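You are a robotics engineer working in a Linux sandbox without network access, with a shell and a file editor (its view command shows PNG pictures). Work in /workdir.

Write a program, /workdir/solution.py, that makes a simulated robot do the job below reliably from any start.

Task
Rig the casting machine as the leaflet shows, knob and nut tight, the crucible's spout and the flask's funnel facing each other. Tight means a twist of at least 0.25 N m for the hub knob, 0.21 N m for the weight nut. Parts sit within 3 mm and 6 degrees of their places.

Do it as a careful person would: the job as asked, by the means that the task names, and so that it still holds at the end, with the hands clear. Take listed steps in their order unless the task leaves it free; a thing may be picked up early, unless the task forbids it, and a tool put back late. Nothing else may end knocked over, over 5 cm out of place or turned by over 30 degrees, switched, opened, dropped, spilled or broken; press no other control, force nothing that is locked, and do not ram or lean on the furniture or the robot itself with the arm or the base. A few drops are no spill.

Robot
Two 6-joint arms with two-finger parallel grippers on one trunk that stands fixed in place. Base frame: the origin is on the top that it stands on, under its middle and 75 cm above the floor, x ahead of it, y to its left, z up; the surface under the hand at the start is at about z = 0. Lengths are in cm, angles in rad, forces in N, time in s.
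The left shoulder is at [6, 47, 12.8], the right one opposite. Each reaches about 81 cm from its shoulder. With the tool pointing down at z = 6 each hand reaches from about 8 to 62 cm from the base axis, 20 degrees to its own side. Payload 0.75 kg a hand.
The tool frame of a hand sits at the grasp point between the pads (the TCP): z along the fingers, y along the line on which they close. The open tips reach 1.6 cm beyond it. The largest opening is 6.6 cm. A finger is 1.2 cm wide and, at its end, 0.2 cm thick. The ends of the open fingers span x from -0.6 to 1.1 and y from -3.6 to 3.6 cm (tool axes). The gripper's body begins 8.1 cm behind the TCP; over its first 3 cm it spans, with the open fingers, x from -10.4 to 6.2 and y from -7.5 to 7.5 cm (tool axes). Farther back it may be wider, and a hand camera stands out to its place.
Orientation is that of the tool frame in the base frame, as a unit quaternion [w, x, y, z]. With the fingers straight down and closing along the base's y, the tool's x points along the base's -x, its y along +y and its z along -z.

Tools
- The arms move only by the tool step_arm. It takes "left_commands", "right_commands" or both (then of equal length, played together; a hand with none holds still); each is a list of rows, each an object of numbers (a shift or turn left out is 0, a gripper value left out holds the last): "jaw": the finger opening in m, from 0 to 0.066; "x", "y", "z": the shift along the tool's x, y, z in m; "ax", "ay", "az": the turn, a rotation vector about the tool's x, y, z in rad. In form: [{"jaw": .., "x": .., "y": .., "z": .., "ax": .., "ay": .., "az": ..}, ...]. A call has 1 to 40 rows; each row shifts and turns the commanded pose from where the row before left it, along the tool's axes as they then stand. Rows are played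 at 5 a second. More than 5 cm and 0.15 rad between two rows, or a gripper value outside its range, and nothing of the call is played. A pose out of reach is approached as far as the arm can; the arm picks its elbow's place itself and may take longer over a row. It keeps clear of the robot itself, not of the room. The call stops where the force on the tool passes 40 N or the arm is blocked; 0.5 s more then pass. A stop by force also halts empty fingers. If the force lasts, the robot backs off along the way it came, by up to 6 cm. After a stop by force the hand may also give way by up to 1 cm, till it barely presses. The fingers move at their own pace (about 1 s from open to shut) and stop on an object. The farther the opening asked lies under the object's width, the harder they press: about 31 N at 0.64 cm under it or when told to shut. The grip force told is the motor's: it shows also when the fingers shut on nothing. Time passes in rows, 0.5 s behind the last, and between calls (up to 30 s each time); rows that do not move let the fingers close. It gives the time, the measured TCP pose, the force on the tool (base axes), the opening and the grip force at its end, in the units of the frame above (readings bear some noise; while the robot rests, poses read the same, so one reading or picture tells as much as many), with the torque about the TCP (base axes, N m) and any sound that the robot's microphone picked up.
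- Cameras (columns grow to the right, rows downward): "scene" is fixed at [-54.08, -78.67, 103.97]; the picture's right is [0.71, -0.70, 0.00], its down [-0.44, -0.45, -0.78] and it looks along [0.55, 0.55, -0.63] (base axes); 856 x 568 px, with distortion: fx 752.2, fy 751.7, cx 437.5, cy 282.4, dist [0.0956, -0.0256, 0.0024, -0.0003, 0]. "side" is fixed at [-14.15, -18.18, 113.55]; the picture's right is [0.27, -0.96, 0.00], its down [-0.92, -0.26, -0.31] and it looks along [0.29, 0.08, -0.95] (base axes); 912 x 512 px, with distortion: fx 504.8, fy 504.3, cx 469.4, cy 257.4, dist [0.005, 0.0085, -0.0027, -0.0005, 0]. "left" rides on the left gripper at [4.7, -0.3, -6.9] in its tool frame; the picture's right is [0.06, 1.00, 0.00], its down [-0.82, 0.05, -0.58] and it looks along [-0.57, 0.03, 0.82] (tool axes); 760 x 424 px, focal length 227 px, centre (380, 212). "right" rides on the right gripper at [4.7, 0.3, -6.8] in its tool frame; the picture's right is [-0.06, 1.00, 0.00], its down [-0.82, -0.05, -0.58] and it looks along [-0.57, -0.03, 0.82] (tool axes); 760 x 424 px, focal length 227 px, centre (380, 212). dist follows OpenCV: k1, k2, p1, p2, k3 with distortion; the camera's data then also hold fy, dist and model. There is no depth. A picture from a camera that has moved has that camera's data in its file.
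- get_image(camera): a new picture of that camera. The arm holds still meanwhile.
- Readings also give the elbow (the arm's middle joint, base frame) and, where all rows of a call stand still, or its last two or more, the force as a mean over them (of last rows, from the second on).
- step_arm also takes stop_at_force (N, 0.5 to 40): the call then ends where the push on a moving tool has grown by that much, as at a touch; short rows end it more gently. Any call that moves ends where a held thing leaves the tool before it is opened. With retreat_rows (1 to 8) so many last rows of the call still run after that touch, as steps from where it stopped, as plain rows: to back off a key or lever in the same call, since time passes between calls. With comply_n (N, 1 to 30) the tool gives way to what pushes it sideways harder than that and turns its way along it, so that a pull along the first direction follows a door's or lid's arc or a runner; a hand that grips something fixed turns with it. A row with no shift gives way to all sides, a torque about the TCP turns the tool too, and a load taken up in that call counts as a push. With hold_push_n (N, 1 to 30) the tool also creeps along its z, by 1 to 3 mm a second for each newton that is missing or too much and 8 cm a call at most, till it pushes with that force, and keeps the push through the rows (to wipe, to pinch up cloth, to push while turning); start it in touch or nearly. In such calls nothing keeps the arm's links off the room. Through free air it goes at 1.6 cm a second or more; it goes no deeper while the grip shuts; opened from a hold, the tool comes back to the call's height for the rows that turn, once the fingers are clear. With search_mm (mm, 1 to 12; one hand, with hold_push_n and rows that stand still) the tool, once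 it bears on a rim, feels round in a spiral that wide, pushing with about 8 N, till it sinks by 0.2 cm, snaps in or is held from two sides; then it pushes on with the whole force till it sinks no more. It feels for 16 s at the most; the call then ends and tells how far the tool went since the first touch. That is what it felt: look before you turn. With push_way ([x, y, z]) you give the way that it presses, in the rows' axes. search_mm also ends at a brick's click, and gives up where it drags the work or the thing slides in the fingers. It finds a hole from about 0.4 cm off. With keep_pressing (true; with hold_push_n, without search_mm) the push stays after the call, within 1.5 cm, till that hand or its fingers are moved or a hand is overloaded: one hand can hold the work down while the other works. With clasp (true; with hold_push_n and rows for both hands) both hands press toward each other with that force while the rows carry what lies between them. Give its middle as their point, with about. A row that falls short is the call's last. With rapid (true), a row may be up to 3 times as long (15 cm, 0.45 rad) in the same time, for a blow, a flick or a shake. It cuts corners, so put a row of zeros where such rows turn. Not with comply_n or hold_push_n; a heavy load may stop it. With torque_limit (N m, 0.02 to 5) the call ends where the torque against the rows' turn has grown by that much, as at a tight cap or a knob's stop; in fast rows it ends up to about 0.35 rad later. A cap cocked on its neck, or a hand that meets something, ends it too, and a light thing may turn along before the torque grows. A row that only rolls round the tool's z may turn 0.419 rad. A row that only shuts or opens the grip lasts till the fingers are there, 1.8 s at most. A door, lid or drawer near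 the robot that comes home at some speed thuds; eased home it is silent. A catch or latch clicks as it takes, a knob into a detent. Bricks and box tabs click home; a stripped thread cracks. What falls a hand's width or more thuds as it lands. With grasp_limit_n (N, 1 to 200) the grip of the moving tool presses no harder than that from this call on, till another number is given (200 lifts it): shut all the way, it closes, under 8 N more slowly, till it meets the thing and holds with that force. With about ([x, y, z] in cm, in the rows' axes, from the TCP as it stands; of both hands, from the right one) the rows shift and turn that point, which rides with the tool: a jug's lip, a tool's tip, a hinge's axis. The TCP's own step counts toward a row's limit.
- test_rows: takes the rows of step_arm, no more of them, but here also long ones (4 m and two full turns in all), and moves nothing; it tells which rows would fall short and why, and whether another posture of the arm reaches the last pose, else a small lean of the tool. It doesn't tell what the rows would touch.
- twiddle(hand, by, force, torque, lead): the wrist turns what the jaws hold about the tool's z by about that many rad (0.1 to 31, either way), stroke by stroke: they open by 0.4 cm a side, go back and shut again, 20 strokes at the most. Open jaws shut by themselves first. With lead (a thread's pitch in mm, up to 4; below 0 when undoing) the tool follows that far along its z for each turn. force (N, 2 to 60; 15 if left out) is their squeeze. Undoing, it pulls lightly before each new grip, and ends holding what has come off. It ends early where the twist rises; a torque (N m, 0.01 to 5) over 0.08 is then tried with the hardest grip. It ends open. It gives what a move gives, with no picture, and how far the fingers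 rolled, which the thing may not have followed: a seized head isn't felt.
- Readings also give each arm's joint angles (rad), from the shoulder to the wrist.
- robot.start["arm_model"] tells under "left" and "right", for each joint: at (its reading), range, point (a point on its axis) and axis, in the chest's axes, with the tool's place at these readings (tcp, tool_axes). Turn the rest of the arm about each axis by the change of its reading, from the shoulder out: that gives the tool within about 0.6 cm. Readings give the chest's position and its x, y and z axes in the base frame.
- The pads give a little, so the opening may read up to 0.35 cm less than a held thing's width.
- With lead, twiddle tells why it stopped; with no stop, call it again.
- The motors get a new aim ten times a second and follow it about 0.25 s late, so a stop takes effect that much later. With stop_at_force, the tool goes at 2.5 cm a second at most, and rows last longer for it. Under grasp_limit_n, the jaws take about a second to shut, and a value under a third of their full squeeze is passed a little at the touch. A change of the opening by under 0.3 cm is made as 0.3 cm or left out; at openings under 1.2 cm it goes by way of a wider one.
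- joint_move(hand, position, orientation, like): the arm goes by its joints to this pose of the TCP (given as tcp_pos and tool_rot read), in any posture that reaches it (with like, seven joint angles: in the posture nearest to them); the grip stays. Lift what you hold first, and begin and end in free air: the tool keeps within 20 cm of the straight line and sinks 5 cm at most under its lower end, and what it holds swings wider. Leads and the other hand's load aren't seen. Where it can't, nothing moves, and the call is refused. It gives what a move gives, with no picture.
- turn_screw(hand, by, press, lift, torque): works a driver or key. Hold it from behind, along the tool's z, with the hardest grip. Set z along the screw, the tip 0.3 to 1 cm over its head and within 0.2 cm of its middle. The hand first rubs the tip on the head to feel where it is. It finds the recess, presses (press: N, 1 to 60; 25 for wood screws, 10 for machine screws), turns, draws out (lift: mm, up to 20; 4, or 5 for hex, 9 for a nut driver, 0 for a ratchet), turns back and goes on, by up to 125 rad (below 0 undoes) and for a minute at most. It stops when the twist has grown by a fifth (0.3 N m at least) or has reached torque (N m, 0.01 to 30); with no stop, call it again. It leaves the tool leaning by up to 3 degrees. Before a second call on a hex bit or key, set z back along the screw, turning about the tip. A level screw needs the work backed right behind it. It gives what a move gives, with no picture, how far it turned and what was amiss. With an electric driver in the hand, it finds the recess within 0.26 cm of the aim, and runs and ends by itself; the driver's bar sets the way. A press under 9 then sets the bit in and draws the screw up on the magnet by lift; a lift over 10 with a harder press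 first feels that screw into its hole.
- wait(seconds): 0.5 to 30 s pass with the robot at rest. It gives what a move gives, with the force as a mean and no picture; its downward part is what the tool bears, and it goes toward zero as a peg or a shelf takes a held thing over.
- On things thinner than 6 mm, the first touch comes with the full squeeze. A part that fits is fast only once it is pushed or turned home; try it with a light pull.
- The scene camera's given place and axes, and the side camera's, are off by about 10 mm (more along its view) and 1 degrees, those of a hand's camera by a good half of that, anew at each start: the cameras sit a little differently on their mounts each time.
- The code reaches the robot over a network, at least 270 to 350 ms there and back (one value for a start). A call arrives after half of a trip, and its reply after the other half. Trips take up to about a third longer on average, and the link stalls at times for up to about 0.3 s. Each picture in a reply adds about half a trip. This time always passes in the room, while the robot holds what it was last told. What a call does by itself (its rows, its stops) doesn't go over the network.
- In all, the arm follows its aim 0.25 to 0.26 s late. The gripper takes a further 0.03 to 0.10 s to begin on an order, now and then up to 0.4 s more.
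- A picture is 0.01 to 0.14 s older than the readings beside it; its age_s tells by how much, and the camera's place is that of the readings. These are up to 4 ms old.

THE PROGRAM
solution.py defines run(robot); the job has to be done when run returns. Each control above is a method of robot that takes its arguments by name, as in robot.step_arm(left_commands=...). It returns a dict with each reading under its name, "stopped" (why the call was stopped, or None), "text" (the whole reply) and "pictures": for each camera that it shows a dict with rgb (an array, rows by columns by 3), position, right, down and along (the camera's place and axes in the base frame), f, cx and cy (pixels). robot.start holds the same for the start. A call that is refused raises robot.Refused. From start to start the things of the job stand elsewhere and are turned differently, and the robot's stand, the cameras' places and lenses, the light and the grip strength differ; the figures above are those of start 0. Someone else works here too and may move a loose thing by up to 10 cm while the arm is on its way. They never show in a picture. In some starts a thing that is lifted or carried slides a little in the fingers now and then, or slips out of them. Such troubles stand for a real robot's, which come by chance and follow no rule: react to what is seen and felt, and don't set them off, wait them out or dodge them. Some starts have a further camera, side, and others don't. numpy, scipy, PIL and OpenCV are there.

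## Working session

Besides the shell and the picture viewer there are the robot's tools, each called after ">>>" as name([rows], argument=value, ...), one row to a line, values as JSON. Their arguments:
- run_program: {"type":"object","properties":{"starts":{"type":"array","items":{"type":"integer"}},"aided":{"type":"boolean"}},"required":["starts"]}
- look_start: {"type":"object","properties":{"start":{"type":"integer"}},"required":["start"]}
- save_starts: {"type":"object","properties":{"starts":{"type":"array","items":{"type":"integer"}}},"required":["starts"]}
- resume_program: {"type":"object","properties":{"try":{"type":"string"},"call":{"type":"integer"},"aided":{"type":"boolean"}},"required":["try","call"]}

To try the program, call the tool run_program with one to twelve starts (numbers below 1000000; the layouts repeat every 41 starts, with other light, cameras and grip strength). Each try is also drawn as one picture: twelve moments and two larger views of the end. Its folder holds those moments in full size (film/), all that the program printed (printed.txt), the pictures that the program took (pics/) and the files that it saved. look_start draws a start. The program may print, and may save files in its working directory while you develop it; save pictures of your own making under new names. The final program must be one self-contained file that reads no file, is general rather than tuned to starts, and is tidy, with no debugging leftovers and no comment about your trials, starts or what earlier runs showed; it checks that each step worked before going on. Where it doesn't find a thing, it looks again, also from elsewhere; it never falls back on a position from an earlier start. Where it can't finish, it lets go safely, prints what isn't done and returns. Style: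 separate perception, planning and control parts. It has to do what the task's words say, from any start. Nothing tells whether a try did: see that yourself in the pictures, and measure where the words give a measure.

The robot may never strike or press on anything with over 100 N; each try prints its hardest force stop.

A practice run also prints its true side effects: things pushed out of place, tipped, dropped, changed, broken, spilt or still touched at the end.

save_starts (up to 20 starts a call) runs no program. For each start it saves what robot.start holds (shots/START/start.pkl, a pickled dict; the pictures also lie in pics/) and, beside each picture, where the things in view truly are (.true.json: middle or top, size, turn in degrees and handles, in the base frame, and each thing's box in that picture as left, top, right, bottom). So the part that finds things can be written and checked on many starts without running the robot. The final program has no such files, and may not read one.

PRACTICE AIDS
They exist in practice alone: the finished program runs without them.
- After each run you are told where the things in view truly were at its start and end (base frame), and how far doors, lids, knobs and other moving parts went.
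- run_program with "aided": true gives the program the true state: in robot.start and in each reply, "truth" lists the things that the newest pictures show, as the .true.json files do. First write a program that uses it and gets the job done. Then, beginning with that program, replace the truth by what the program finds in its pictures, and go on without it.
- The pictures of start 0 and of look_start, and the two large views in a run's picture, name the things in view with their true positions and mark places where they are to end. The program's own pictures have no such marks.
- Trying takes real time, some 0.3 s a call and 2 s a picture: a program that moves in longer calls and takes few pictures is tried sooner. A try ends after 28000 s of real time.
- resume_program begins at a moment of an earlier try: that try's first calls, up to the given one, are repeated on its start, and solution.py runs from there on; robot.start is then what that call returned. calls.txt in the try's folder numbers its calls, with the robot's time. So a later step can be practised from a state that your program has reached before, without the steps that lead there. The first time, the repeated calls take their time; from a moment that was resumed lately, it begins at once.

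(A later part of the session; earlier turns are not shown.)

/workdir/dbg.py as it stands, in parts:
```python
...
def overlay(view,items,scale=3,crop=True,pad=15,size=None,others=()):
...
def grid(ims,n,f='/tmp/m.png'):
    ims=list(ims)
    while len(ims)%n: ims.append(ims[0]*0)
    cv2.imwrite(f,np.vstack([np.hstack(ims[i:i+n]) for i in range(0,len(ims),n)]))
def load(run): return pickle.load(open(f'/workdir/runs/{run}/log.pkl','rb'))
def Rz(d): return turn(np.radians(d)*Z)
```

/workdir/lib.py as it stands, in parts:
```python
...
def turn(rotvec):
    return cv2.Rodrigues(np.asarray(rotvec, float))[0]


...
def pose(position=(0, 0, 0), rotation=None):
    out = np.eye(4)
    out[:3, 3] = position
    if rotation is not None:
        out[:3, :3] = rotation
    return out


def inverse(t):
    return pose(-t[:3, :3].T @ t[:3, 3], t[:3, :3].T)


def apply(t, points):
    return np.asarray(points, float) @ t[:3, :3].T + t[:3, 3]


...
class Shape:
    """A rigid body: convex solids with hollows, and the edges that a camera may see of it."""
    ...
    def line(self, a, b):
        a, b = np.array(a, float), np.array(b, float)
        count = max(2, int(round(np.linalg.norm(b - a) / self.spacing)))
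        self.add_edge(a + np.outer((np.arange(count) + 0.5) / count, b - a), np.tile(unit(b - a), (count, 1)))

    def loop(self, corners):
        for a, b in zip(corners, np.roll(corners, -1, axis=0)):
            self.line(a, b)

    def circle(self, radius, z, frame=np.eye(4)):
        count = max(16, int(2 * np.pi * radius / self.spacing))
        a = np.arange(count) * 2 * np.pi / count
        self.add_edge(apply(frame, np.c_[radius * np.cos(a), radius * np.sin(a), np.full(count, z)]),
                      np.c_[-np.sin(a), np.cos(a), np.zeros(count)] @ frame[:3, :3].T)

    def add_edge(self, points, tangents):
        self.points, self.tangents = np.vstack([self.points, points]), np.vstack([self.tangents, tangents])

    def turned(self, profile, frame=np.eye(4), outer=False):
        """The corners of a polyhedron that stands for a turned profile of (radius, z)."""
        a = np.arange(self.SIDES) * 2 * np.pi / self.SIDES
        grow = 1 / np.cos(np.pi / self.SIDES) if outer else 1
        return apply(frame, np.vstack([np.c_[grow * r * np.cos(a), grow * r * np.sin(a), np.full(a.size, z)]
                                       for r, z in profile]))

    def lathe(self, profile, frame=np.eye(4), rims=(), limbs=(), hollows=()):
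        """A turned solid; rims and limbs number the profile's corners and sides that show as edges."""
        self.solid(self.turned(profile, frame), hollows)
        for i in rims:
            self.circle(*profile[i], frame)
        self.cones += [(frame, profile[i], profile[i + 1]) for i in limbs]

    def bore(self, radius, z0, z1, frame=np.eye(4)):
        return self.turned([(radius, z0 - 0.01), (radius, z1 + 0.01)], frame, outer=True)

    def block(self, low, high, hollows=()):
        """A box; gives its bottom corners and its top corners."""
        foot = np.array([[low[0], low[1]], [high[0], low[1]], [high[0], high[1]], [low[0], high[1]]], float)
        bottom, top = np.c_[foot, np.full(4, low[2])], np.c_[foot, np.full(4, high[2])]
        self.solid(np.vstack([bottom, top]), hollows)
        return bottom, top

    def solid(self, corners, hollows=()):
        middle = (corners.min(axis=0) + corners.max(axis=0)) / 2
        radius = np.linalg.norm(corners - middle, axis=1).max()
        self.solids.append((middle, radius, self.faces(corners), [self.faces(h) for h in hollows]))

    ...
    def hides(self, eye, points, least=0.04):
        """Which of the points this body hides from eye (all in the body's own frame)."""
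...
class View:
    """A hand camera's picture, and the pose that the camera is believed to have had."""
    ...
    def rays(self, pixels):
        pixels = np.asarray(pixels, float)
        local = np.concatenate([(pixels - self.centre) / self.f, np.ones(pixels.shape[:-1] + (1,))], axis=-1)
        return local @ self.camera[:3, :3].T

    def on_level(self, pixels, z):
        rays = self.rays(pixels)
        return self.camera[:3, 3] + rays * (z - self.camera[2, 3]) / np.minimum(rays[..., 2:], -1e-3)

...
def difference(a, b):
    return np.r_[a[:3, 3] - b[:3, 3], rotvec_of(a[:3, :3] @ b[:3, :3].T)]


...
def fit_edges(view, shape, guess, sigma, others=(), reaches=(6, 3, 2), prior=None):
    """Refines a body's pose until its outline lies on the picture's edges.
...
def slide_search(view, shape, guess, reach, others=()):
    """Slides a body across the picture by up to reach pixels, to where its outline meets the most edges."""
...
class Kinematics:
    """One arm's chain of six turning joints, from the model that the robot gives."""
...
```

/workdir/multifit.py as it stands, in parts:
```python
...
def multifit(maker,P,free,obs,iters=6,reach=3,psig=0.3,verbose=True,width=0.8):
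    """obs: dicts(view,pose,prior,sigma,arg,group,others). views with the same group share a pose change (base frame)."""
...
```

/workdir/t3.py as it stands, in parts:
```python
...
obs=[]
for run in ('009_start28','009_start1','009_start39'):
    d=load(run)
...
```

View /tmp/m.png

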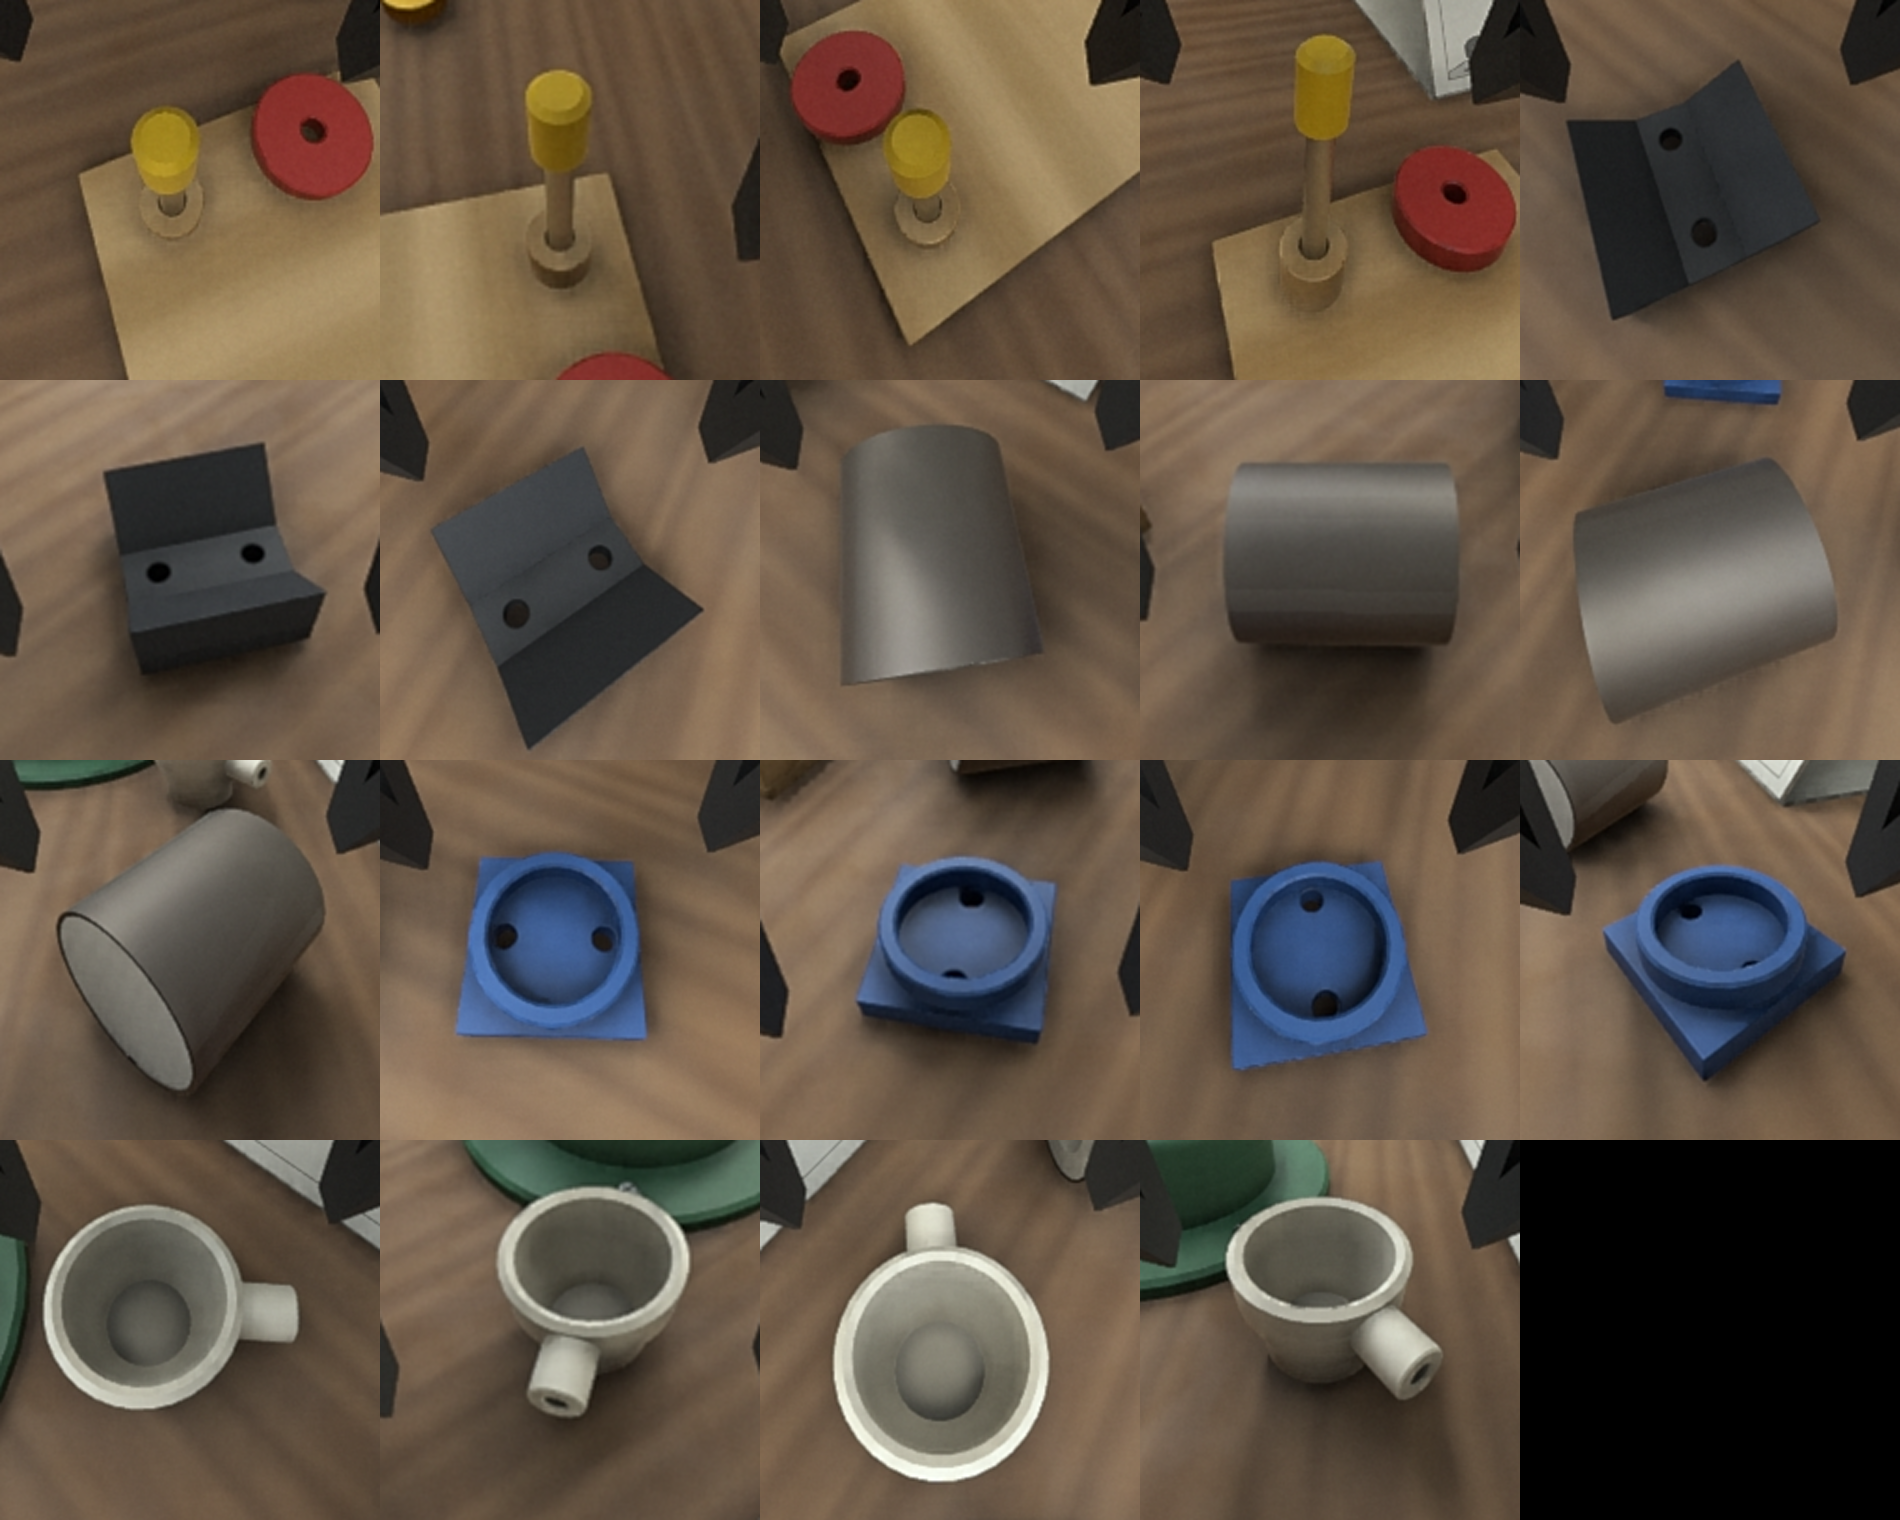

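```bash
cd /workdir && cat > parts0.py <<'E'
from multifit import *
Q=dict(
 washer=dict(c=0.06,h=0.565),
 weight=dict(c=0.1,h=0.46,hc=0.05),
 knob=dict(r=1.98,c=0.2,cz=0.2,h=0.65),
 nut=dict(r=1.5,c=0.12,h=0.45),
 cradle=dict(w=0.8,z=0.9,hx=1.6,hr=0.36),
 carriage=dict(t=0.8,ro=2.25,ri=1.85,c=0.08,hx=1.4,hr=0.36),
 crucible=dict(r0=1.6,r1=2.4,c=0.1,ri=2.0,sz=2.8,sr=0.7,fz=0.6,fr=1.2,tip=3.85),
 flask=dict(),
 rod=dict(gz=7.6,c=0.15,sr=0.4),
)
def washer(p):
    s=Shape(); s.lathe([(1.5,0),(1.5,0.8-p['c']),(1.5-p['c'],0.8)],rims=(2,),hollows=[s.bore(p['h'],0,0.8)]); s.circle(p['h'],0.8); return s
def weight(p):
    s=Shape(); c=p['c']; s.lathe([(2.3-c,0),(2.3,c),(2.3,1.4-c),(2.3-c,1.4)],rims=(1,2),limbs=(1,),hollows=[s.bore(p['h'],0,1.4)]); s.circle(p['h'],1.4); return s
def knob(p):
    s=Shape(); c=p['c'];r=p['r']; s.lathe([(r-c,0),(r,p['cz']),(r,2.2-p['cz']),(r-c,2.2)],rims=(1,2,3),limbs=(1,),hollows=[s.bore(p['h'],0,2.2)]); s.circle(p['h'],2.2); return s
def nut(p):
    s=Shape(); c=p['c'];r=p['r']; s.lathe([(r-c,0),(r,c),(r,1.6-c),(r-c,1.6)],rims=(1,3),limbs=(1,),hollows=[s.bore(p['h'],0,1.6)]); s.circle(p['h'],1.6); return s
def cradle(p):
    s=Shape(); w,z=p['w'],p['z']; hs=[pose([k*p['hx'],0,0]) for k in(-1,1)]
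    s.block((-2.4,-2.6,0),(2.4,2.6,z),[s.bore(p['hr'],0,z,h) for h in hs])
    for h in hs: s.circle(p['hr'],z,h)
    sec=np.array([(-2.6,0),(-2.6,2.7),(-w,z),(w,z),(2.6,2.7),(2.6,0)])
    for k in (-1,1):
        s.solid(np.array([(x,k*y,zz) for x in(-2.4,2.4) for y,zz in((w,z),(2.6,z),(2.6,2.7))]))
        s.loop(np.c_[np.full(6,k*2.4),sec])
    for y,zz in sec: s.line((-2.4,y,zz),(2.4,y,zz))
    return s
def carriage(p):
    s=Shape(); t=p['t']; hs=[pose([k*p['hx'],0,0]) for k in(-1,1)]
    b,top=s.block((-2.4,-2.4,0),(2.4,2.4,t),[s.bore(p['hr'],0,t,h) for h in hs]); s.loop(b); s.loop(top)
    for i in range(4): s.line(b[i],top[i])
    for h in hs: s.circle(p['hr'],t,h)
    s.lathe([(p['ro'],t),(p['ro'],1.8-p['c']),(p['ro']-p['c'],1.8)],rims=(1,),limbs=(0,),hollows=[s.bore(p['ri'],t,1.8)]); s.circle(p['ri'],1.8)
    return s
def crucible(p):
    s=Shape()
    s.lathe([(p['r0'],0),(p['r1'],3.7-p['c']),(p['r1']-p['c'],3.7)],rims=(0,1),limbs=(0,),hollows=[s.turned([(p['fr'],p['fz']),(p['ri']+0.01,3.71)],outer=True)]); s.circle(p['ri'],3.7)
    s.circle(p['fr'],p['fz'])
    s.lathe([(p['sr'],2.3),(p['sr'],p['tip'])],pose([0,0,p['sz']],turn(Y*np.pi/2)),rims=(1,),limbs=(0,))
    return s
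def flask(p):
    s=Shape(); s.lathe([(2.5,-2.75),(2.5,2.75)],pose([0,0,2.5],turn(Y*np.pi/2)),rims=(0,1),limbs=(0,)); return s
def rod(p):
    s=Shape(); c=p['c']
    s.lathe([(0.7,p['gz']),(0.7,10-c),(0.7-c,10)],rims=(0,1),limbs=(0,)); s.lathe([(p['sr'],2.1),(p['sr'],p['gz'])],limbs=(0,)); return s
names=dict(washer='thick washer',weight='counterweight',knob='hub knob',nut='weight nut',rod='stop rod',cradle='flask cradle',flask='plaster flask',carriage='crucible carriage',crucible='crucible')
def truth_pose(t):
    c=np.array(t['centre'],float); R=Rz(t['yaw']); o=c-[0,0,t['size'][2]/2]; o[2]=t['foot_top_z'][0]
    if t['name']=='crucible': o-=R[:,0]*0.75
    return pose(o,R)
E
cat > /tmp/a.py <<'E'
from parts0 import *
import parts0
d=load('008_start1'); ims=[]
for tag in Q:
    mk=getattr(parts0,tag); obs=[]
    for e in d['log']:
        if e['tag']!=tag: continue
        v=View(e['pic']); ts=[t for t in d['start']['truth'] if t['name']==names[tag]]
        t=min(ts,key=lambda t:np.linalg.norm(np.array(t['centre'])-e['tool'][:3,3]))
        T0=truth_pose(t); S=mk(Q[tag])
        T,sc=slide_search(v,S,T0,45)
        sg=[1,1,1,.06,.06,.06]
        F=fit_edges(v,S,T,sg,reaches=(8,6,3,2),prior=T0)
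        obs.append(dict(view=v,pose=F.pose,prior=T0,sigma=sg))
    print(tag,end=' ')
    if Q[tag]: Q[tag]=multifit(mk,Q[tag],list(Q[tag]),obs,iters=8,reach=4)
    for o in obs[:3]: ims.append(overlay(o['view'],[(mk(Q[tag]),o['pose'])],scale=5,pad=8,size=(300,300)))
    if len(obs)<3: ims.append(ims[-1]*0)
grid(ims,6)
E
./py /tmp/a.py
```

```text
washer support 0.87 rms 0.20 c=0.103(68) h=0.509(25)
weight support 0.81 rms 0.23 c=0.163(44) h=0.410(6) hc=0.050(300)
knob support 0.62 rms 0.29 r=1.925(30) c=0.136(4) cz=0.195(9) h=0.645(11)
nut support 0.76 rms 0.26 r=1.393(103) c=-0.024(102) h=0.450(300)
cradle support 0.74 rms 0.20 w=0.845(4) z=0.934(14) hx=1.399(7) hr=0.337(5)
carriage support 0.63 rms 0.33 t=0.942(9) ro=2.242(4) ri=1.759(3) c=-0.028(9) hx=1.408(9) hr=0.306(6)
crucible support 0.79 rms 0.18 r0=1.740(54) r1=2.604(41) c=-0.011(7) ri=2.138(33) sz=2.762(23) sr=0.759(12) fz=0.553(55) fr=1.350(22) tip=4.051(63)
flask rod support 0.68 rms 0.26 gz=7.412(199) c=0.367(197) sr=0.435(10)
```

View /tmp/m.png

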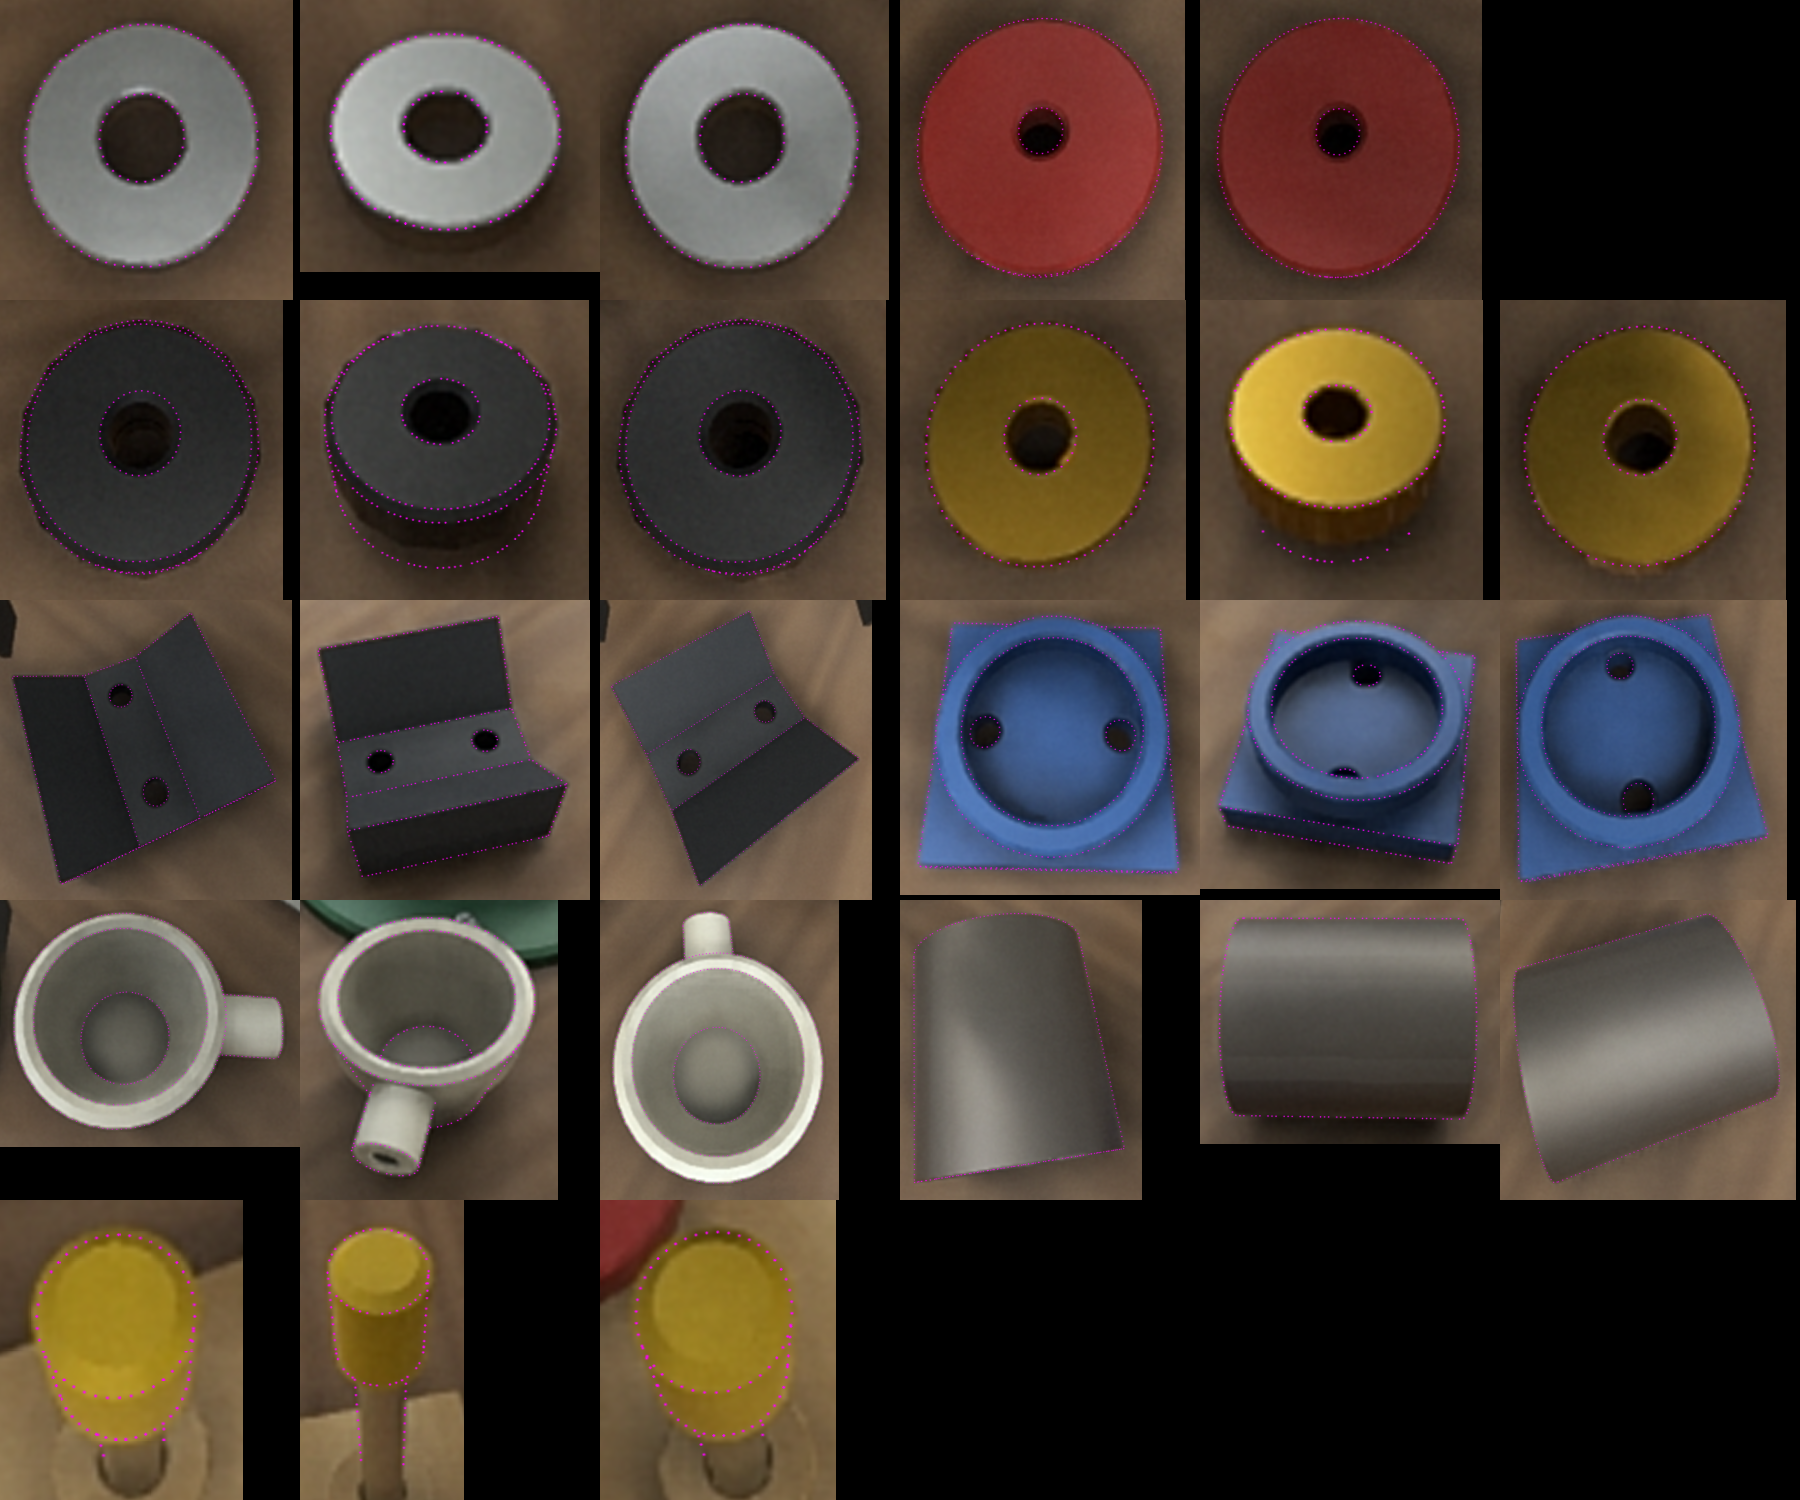

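```bash
cd /workdir && cat > /tmp/a.py <<'E'
from dbg import *
d=load('009_start1')
es=[e for e in d['log'] if e['side']=='left' and e['tag']=='gap']
ims=[]
for e in (es[4],es[1],es[3]):
    im=e['pic']['rgb'].astype(np.float32)/255
    im=(im**0.45*255).astype(np.uint8)[:,:,::-1]
    im=cv2.resize(im,None,fx=2,fy=2,interpolation=cv2.INTER_CUBIC)[240:]
    for u in range(0,760,50): cv2.line(im,(2*u,0),(2*u,10),(0,255,255)); cv2.putText(im,str(u),(2*u,24),0,0.4,(0,255,255))
    for v in range(150,424,50): cv2.line(im,(0,2*v-240),(10,2*v-240),(0,255,255)); cv2.putText(im,str(v),(12,2*v-240),0,0.4,(0,255,255))
    ims.append(im)
grid(ims,1)
E
./py /tmp/a.py
```

```text
(no output)
```

View /tmp/m.png

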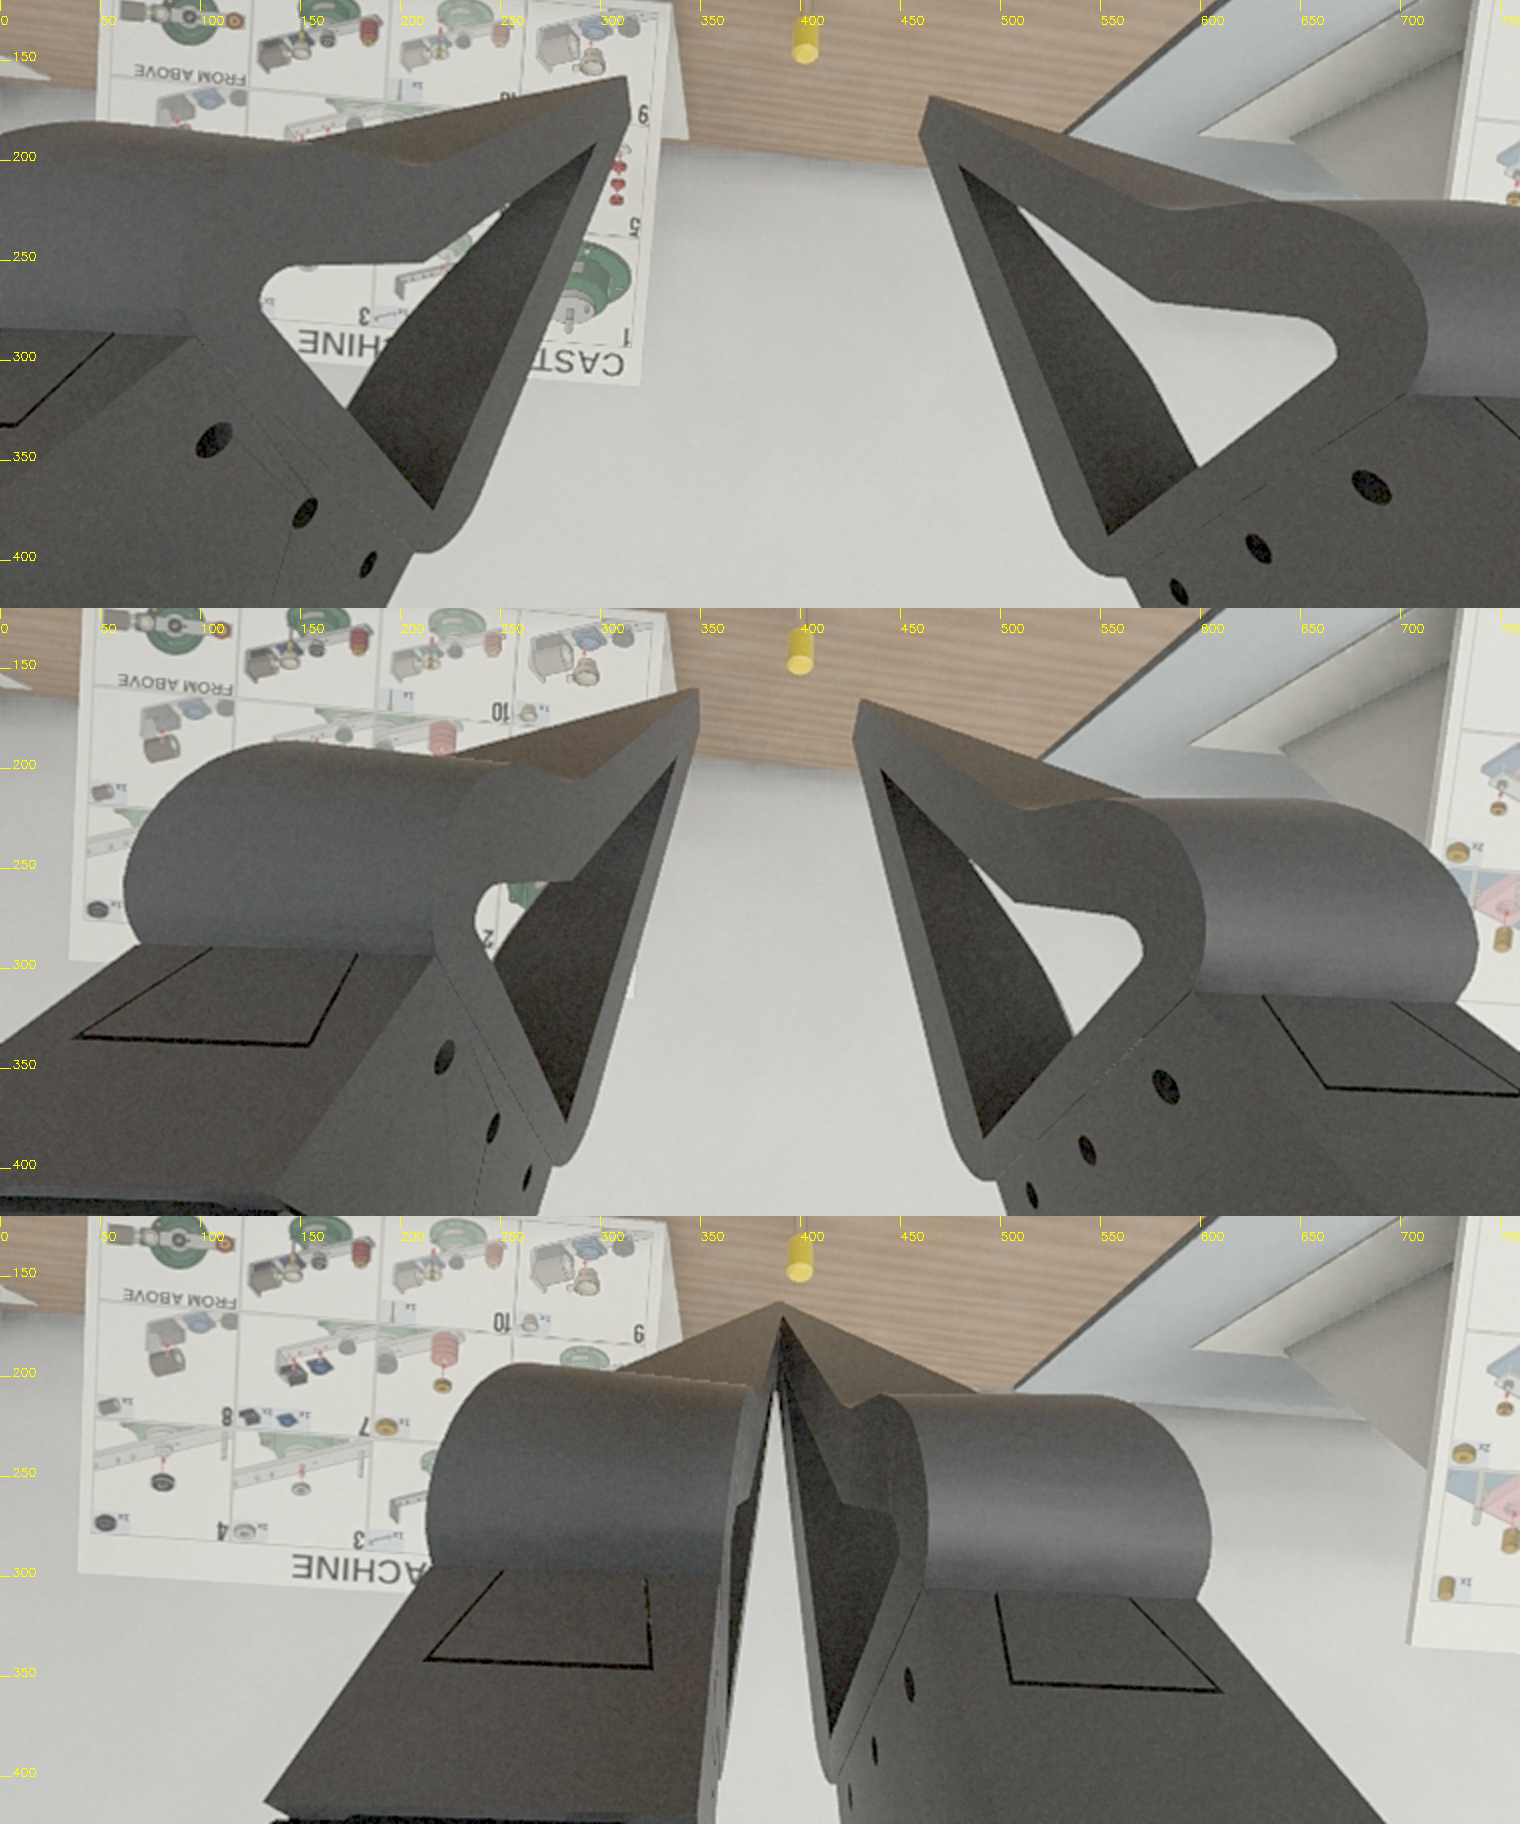

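```bash
cd /workdir && cat > cal0.py <<'E'
from parts0 import *
import parts0, dims
Q['washer'].update(c=0.03,h=0.55); Q['weight'].update(c=0.12,h=0.45); Q['knob'].update(r=1.96,c=0.14,cz=0.2,h=0.65); Q['nut'].update(r=1.48,c=0.04,h=0.47)
Q['cradle'].update(w=0.85,z=0.93,hx=1.4,hr=0.34); Q['carriage'].update(t=0.94,ro=2.24,ri=1.76,c=0.02,hx=1.4,hr=0.32)
Q['crucible'].update(r0=1.6,r1=2.4,c=0.02,ri=1.97,sz=2.8,sr=0.7,fz=0.7,fr=1.25,tip=3.8)
def fingers(gap):
    s=Shape(0.1)
    for sg in (-1,1):
        m=lambda x,y,z:np.array([x,sg*(gap/2+y),z])
        A=m(.485,0,1.6);B=m(-.485,0,1.6);A2=m(.485,.13,1.6);far=m(-3.04,.72,-5.4); near=m(1.40,2.225,-3.0)
        s.line(A,B); s.line(B,far); s.line(A2,near)
    return s
def blocker(gap,grow=0.0):
    s=Shape(0.1)
    for sg in (-1,1):
        m=lambda pts:np.array([[x,sg*(gap/2+y),z] for x,y,z in pts])
        s.solid(m([(.485+grow,-grow,1.6+grow),(-.485-grow,-grow,1.6+grow),(.485+grow,.13+grow,1.6+grow),(-.485,.13,1.6),(-3.04-grow,.72-grow,-5.4),(1.9,.5,-5.4),(1.9+grow,3.3+grow,-5.4),(-3.04,3.3,-5.4)]))
        s.solid(m([(x,y,z) for y in (.35,3.4) for x,z in ((0,-3),(1.5,-3.2),(2.1,-3.8),(2.4,-4.6),(2.4,-6.5),(2.4,-9),(-3.2,-9),(-3.2,-5.5))]))
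    return s
def mount_of(d,side):
    es=[e for e in d['log'] if e['side']==side and e['tag']=='gap' and e['r'][side+'_finger_gap']>1]
    mount=inverse(es[0]['tool'])@View(es[0]['pic']).camera
    e=es[-1]; v=View(e['pic'],mount); S=fingers(6.6)
    T,sc=slide_search(v,S,np.eye(4),30)
    T=fit_edges(v,S,T,[.5,.5,.5,.01,.01,.01],reaches=(12,8,6,3,2),prior=np.eye(4)).pose
    obs=[dict(view=View(e['pic'],mount),pose=T.copy(),prior=np.eye(4),sigma=[.5,.5,.5,.01,.01,.01],arg=e['r'][side+'_finger_gap'],group=0) for e in es]
    multifit(lambda p,g:fingers(g),{},[],obs,iters=5,verbose=False)
    return mount,inverse(obs[0]['pose'])@mount
def board():
    s=Shape(0.2); b,t=s.block((-6.5,-12.5,0),(6.5,12.5,1)); s.loop(t); return s
def merge(items):
    s=Shape(0.1)
    for S,T in items:
        k=max(1,int(round(S.spacing/0.1)))
        s.add_edge(apply(T,S.points),S.tangents@T[:3,:3].T)
        s.cones+=[(T@f,a,b) for f,a,b in S.cones]
        tr=lambda F:(F@inverse(T)).astype(np.float32)
        s.solids+=[(apply(T,m),r,tr(F),[tr(h) for h in H]) for m,r,F,H in S.solids]
    return s
def landmarks(truth):
    out=[]
    for t in truth:
        if t['tilt']>0: continue
        for tag,n in names.items():
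            if t['name']==n: out.append((getattr(parts0,tag)(Q[tag]),truth_pose(t)))
        if t['name']=='weight board': out.append((board(),truth_pose(t)))
    return out
E
cat > /tmp/a.py <<'E'
from cal0 import *
d=load('009_start1')
nom,M=mount_of(d,'left'); print(difference(M,nom))
es=[e for e in d['log'] if e['side']=='left' and e['tag']=='gap']
ims=[]
for e in (es[4],es[1],es[3]):
    v=View(e['pic'],M); uu=np.stack(np.meshgrid(np.arange(0,760,2),np.arange(0,424,2)),-1).reshape(-1,2)
    h=blocker(e['r']['left_finger_gap']).hides(M[:3,3],M[:3,3]+v.rays(uu)*30).reshape(212,380)
    im=((e['pic']['rgb']/255)**0.45*255).astype(np.uint8)[:,:,::-1].copy()
    cs,_=cv2.findContours(cv2.resize(h.astype(np.uint8),(760,424),interpolation=0),cv2.RETR_LIST,cv2.CHAIN_APPROX_NONE); cv2.drawContours(im,cs,-1,(255,0,255),1)
    ims.append(im)
grid(ims,2)
E
./py /tmp/a.py
```

```text
[-0.4  -0.22 -0.74  0.01  0.01 -0.  ]
```

View /tmp/m.png

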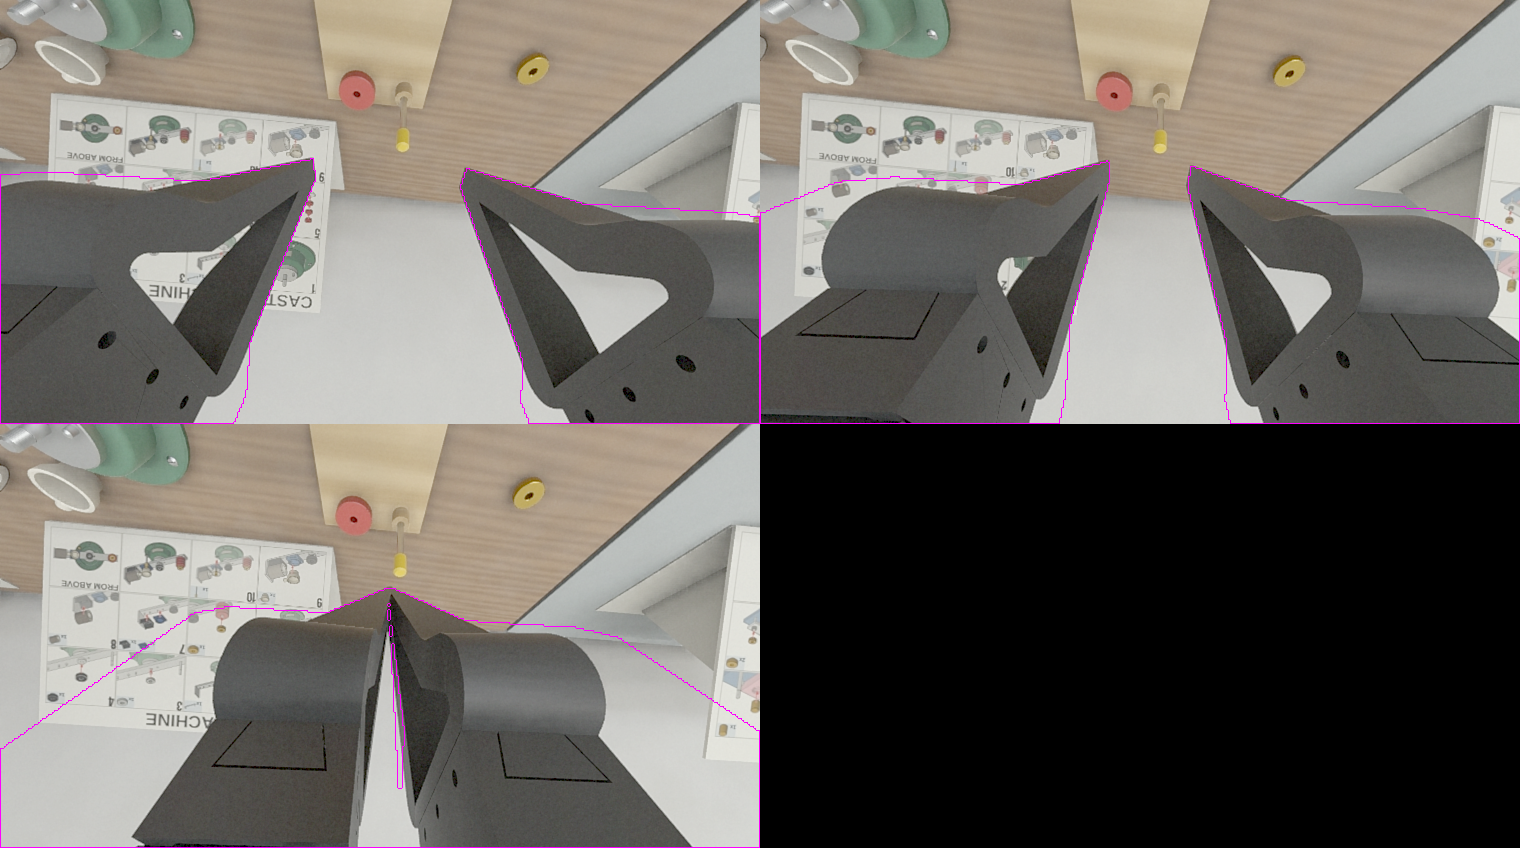

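```bash
cd /workdir && cat > cal1.py <<'E'
from cal0 import *
import sys
def locate(v,S,C0):
    """camera pose from the landmarks; the scene is fitted about a point in view"""
    best=None
    ctr=v.on_level(np.array([380,80.]),0)
    Sx=merge([(S,pose(-ctr))])
    for roll in (0,-0.06,0.06):
        T0=pose(ctr,turn(roll*Z))
        T,sc=slide_search(v,Sx,T0,36)
        F=fit_edges(v,Sx,T,[3,3,2,.08,.08,.08],reaches=(12,9,6,4,3,2),prior=pose(ctr))
        if best is None or F.support*F.count**.3>best.support*best.count**.3: best=F
        if F.support>0.55: break
    W=best.pose@pose(-ctr)
    return inverse(W)@v.camera,best,W
if __name__=='__main__':
  for run in sys.argv[1:]:
    d=load(run); S=merge(landmarks(d['start']['truth'])); out=[]; ims=[]
    B=blocker(6.6,0.1)
    for side in ('left','right'):
        nom,M=mount_of(d,side)
        for i,e in enumerate(d['log']):
            if e['side']!=side or e['tag']!='cal': continue
            v=View(e['pic'],e['tool']@M); v.blockers=[(B,e['tool'])]
            C,F,W=locate(v,S,v.camera)
            Tt=C@inverse(M)
            print(side,i,'%.2f %d'%(F.support,F.count),e['tool'][:3,3],difference(Tt,e['tool'])*[1,1,1,57,57,57],np.sqrt(np.diag(F.spread))[3:]*57)
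            out.append(dict(i=i,side=side,C=C,M=M,nom=nom,support=F.support,count=F.count,spread=F.spread,ctr=F.pose[:3,3],q=np.array(e['r'][side+'_joint angles'])[Kinematics.JOINTS],tool=e['tool']))
            ims.append(overlay(v,[(S,W)],scale=1,crop=False)[212:])
    pickle.dump(out,open(f'runs/{run}/cams.pkl','wb'))
    grid(ims[::3],2)
E
time ./py cal1.py 009_start1
```

```text
left 5 0.69 350 [28.7   1.88 15.91] [ 0.24  0.43 -0.08 -0.64  1.46  0.69] [0.13 0.12 0.14]
left 6 0.70 402 [27.98  1.92 20.93] [-0.1  -0.24 -0.03 -0.32  0.73  0.96] [0.11 0.14 0.1 ]
left 7 0.69 507 [37.81 22.86 22.58] [-0.35 -0.34  0.05 -0.52  0.67  1.12] [0.12 0.14 0.05]
left 8 0.71 744 [33.59 34.59 19.37] [ 0.11  0.29  0.05 -0.79  0.76  1.23] [0.04 0.06 0.03]
left 9 0.76 227 [21.68  5.52 21.03] [-0.07 -0.34  0.37 -0.34  0.67  0.99] [0.23 0.23 0.12]
left 10 0.71 495 [31.09 12.32 21.77] [ 0.42 -0.07 -0.08  0.03  0.95  1.29] [0.15 0.12 0.05]
left 11 0.69 690 [39.63 33.38 23.13] [ 0.33  0.31  0.05 -0.98  0.71  1.14] [0.05 0.06 0.03]
left 12 0.70 680 [35.65 24.65 23.66] [ 0.3   0.36  0.09 -0.94  0.94  1.22] [0.04 0.1  0.02]
left 13 0.65 862 [34.82 14.08 20.6 ] [ 0.18  0.24  0.08 -0.57  0.74  1.18] [0.03 0.11 0.01]
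left 14 0.54 609 [32.43  9.47 22.55] [-0.57  0.16 -0.06 -0.58  1.01  0.9 ] [0.03 0.08 0.02]
left 15 0.60 725 [28.35 37.62 17.22] [-0.1   0.31  0.03 -0.81  0.86  1.39] [0.03 0.09 0.03]
left 16 0.72 540 [29.84 27.6  20.27] [ 0.23  0.25 -0.   -0.82  0.51  1.26] [0.2  0.1  0.05]
left 17 0.72 631 [17.66  5.75 21.26] [-0.3  -0.21  0.28 -0.23  1.14  1.19] [0.03 0.08 0.03]
left 18 0.67 823 [21.96 24.1  21.13] [-0.43  0.37 -0.03 -0.48  1.09  1.26] [0.04 0.08 0.02]
left 19 0.65 758 [24.51 34.31 22.81] [-0.47  0.25 -0.04 -0.81  0.88  1.09] [0.04 0.08 0.03]
left 20 0.68 824 [19.6   1.87 19.07] [-0.26  0.4   0.1  -0.22  1.11  1.24] [0.02 0.06 0.03]
left 21 0.81 539 [21.83 22.46 23.61] [-0.06  0.5   0.01 -0.5   0.83  1.19] [0.04 0.1  0.02]
left 22 0.68 783 [23.39  8.24 22.95] [-0.16 -0.22  0.28 -0.31  1.16  1.2 ] [0.04 0.09 0.02]
left 23 0.72 842 [40.06 11.92 21.34] [ 0.07  0.53  0.06 -0.74  1.09  1.  ] [0.03 0.06 0.01]
left 24 0.58 586 [21.36 16.66 22.89] [-0.78 -0.57 -0.5   1.59  0.32  1.12] [0.06 0.11 0.03]
left 25 0.66 549 [35.05 24.91 19.39] [-0.45 -0.16 -0.04 -0.8   0.52  1.31] [0.1  0.15 0.05]
right 31 0.58 474 [ 20.45 -10.42  23.85] [ 0.17 -0.39  0.29 -2.63  0.2   4.05] [0.06 0.15 0.06]
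right 32 0.62 803 [ 38.68 -28.09  23.95] [ 0.18 -0.57  0.23 -1.88  0.71  4.43] [0.03 0.1  0.03]
right 33 0.64 460 [ 20.99 -26.56  23.03] [ 0.86  0.06  0.75 -1.88  1.2   4.33] [0.16 0.19 0.06]
right 34 0.64 721 [ 38.94 -35.67  18.43] [ 0.71 -0.71 -0.02 -1.3   1.88  5.12] [0.05 0.07 0.04]
right 35 0.64 707 [ 33.17 -11.04  21.81] [ 0.56 -0.02  0.26 -3.21 -0.3   4.16] [0.04 0.07 0.01]
right 36 0.73 233 [ 18.46 -23.05  21.65] [ 0.37 -0.33  0.61 -1.28 -1.75  5.35] [0.54 0.5  0.25]
right 37 0.61 651 [ 23.53 -14.79  20.23] [ 0.22 -0.55  0.27 -2.13  0.03  4.74] [0.04 0.12 0.04]
right 38 0.63 257 [ 36.11 -30.89  17.33] [ 0.13 -1.08  0.67 -0.72  2.62  6.32] [0.59 0.57 0.31]
right 39 0.69 569 [ 23.14 -16.8   18.99] [ 0.64 -0.11  0.11 -2.64 -1.75  5.07] [0.04 0.08 0.02]
right 40 0.62 725 [ 34.97 -30.77  16.43] [ 0.04 -0.55  0.18 -1.85  0.98  5.23] [0.03 0.11 0.03]
right 41 0.56 458 [ 30.37 -32.38  16.98] [ 0.28 -0.5   0.36 -1.63  1.6   5.84] [0.08 0.14 0.04]
right 42 0.58 471 [ 40.42 -18.54  23.56] [ 0.41 -0.6   0.2  -2.84  1.53  4.58] [0.08 0.12 0.03]
right 43 0.70 406 [22.65 -6.21 19.55] [ 0.61 -0.24 -0.12 -2.12 -1.32  4.85] [0.07 0.1  0.07]
right 44 0.69 703 [ 33.12 -37.52  17.5 ] [ 0.07  0.05  0.23 -1.18  1.    5.15] [0.16 0.1  0.02]
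right 45 0.62 787 [ 34.41 -17.11  23.64] [ 0.39 -0.5   0.33 -2.98  0.15  4.2 ] [0.02 0.08 0.02]
right 46 0.67 750 [31.77 -8.39 24.04] [-0.16 -0.41  0.06 -2.37 -0.06  4.33] [0.03 0.08 0.02]
right 47 0.64 211 [ 33.59 -36.    23.36] [-0.86 -1.83  0.76  1.78 -2.29  2.96] [0.77 0.47 0.12]
right 48 0.67 124 [ 17.79 -29.34  20.22] [-0.1  -1.79  1.96 -2.97 -0.25  4.  ] [0.78 0.81 0.13]
right 49 0.66 804 [ 28.14 -26.42  22.89] [ 0.29 -0.67  0.37 -1.94  0.98  4.56] [0.02 0.07 0.02]
right 50 0.62 731 [ 39.49 -29.57  16.94] [ 0.51 -0.17  0.21 -2.06  0.4   4.78] [0.09 0.08 0.03]
right 51 0.48 597 [ 36.58 -22.58  21.71] [ 0.81 -0.79 -0.06 -1.28  0.79  4.8 ] [0.05 0.14 0.03]
real	0m4.899s
user	0m4.822s
sys	0m0.272s
```

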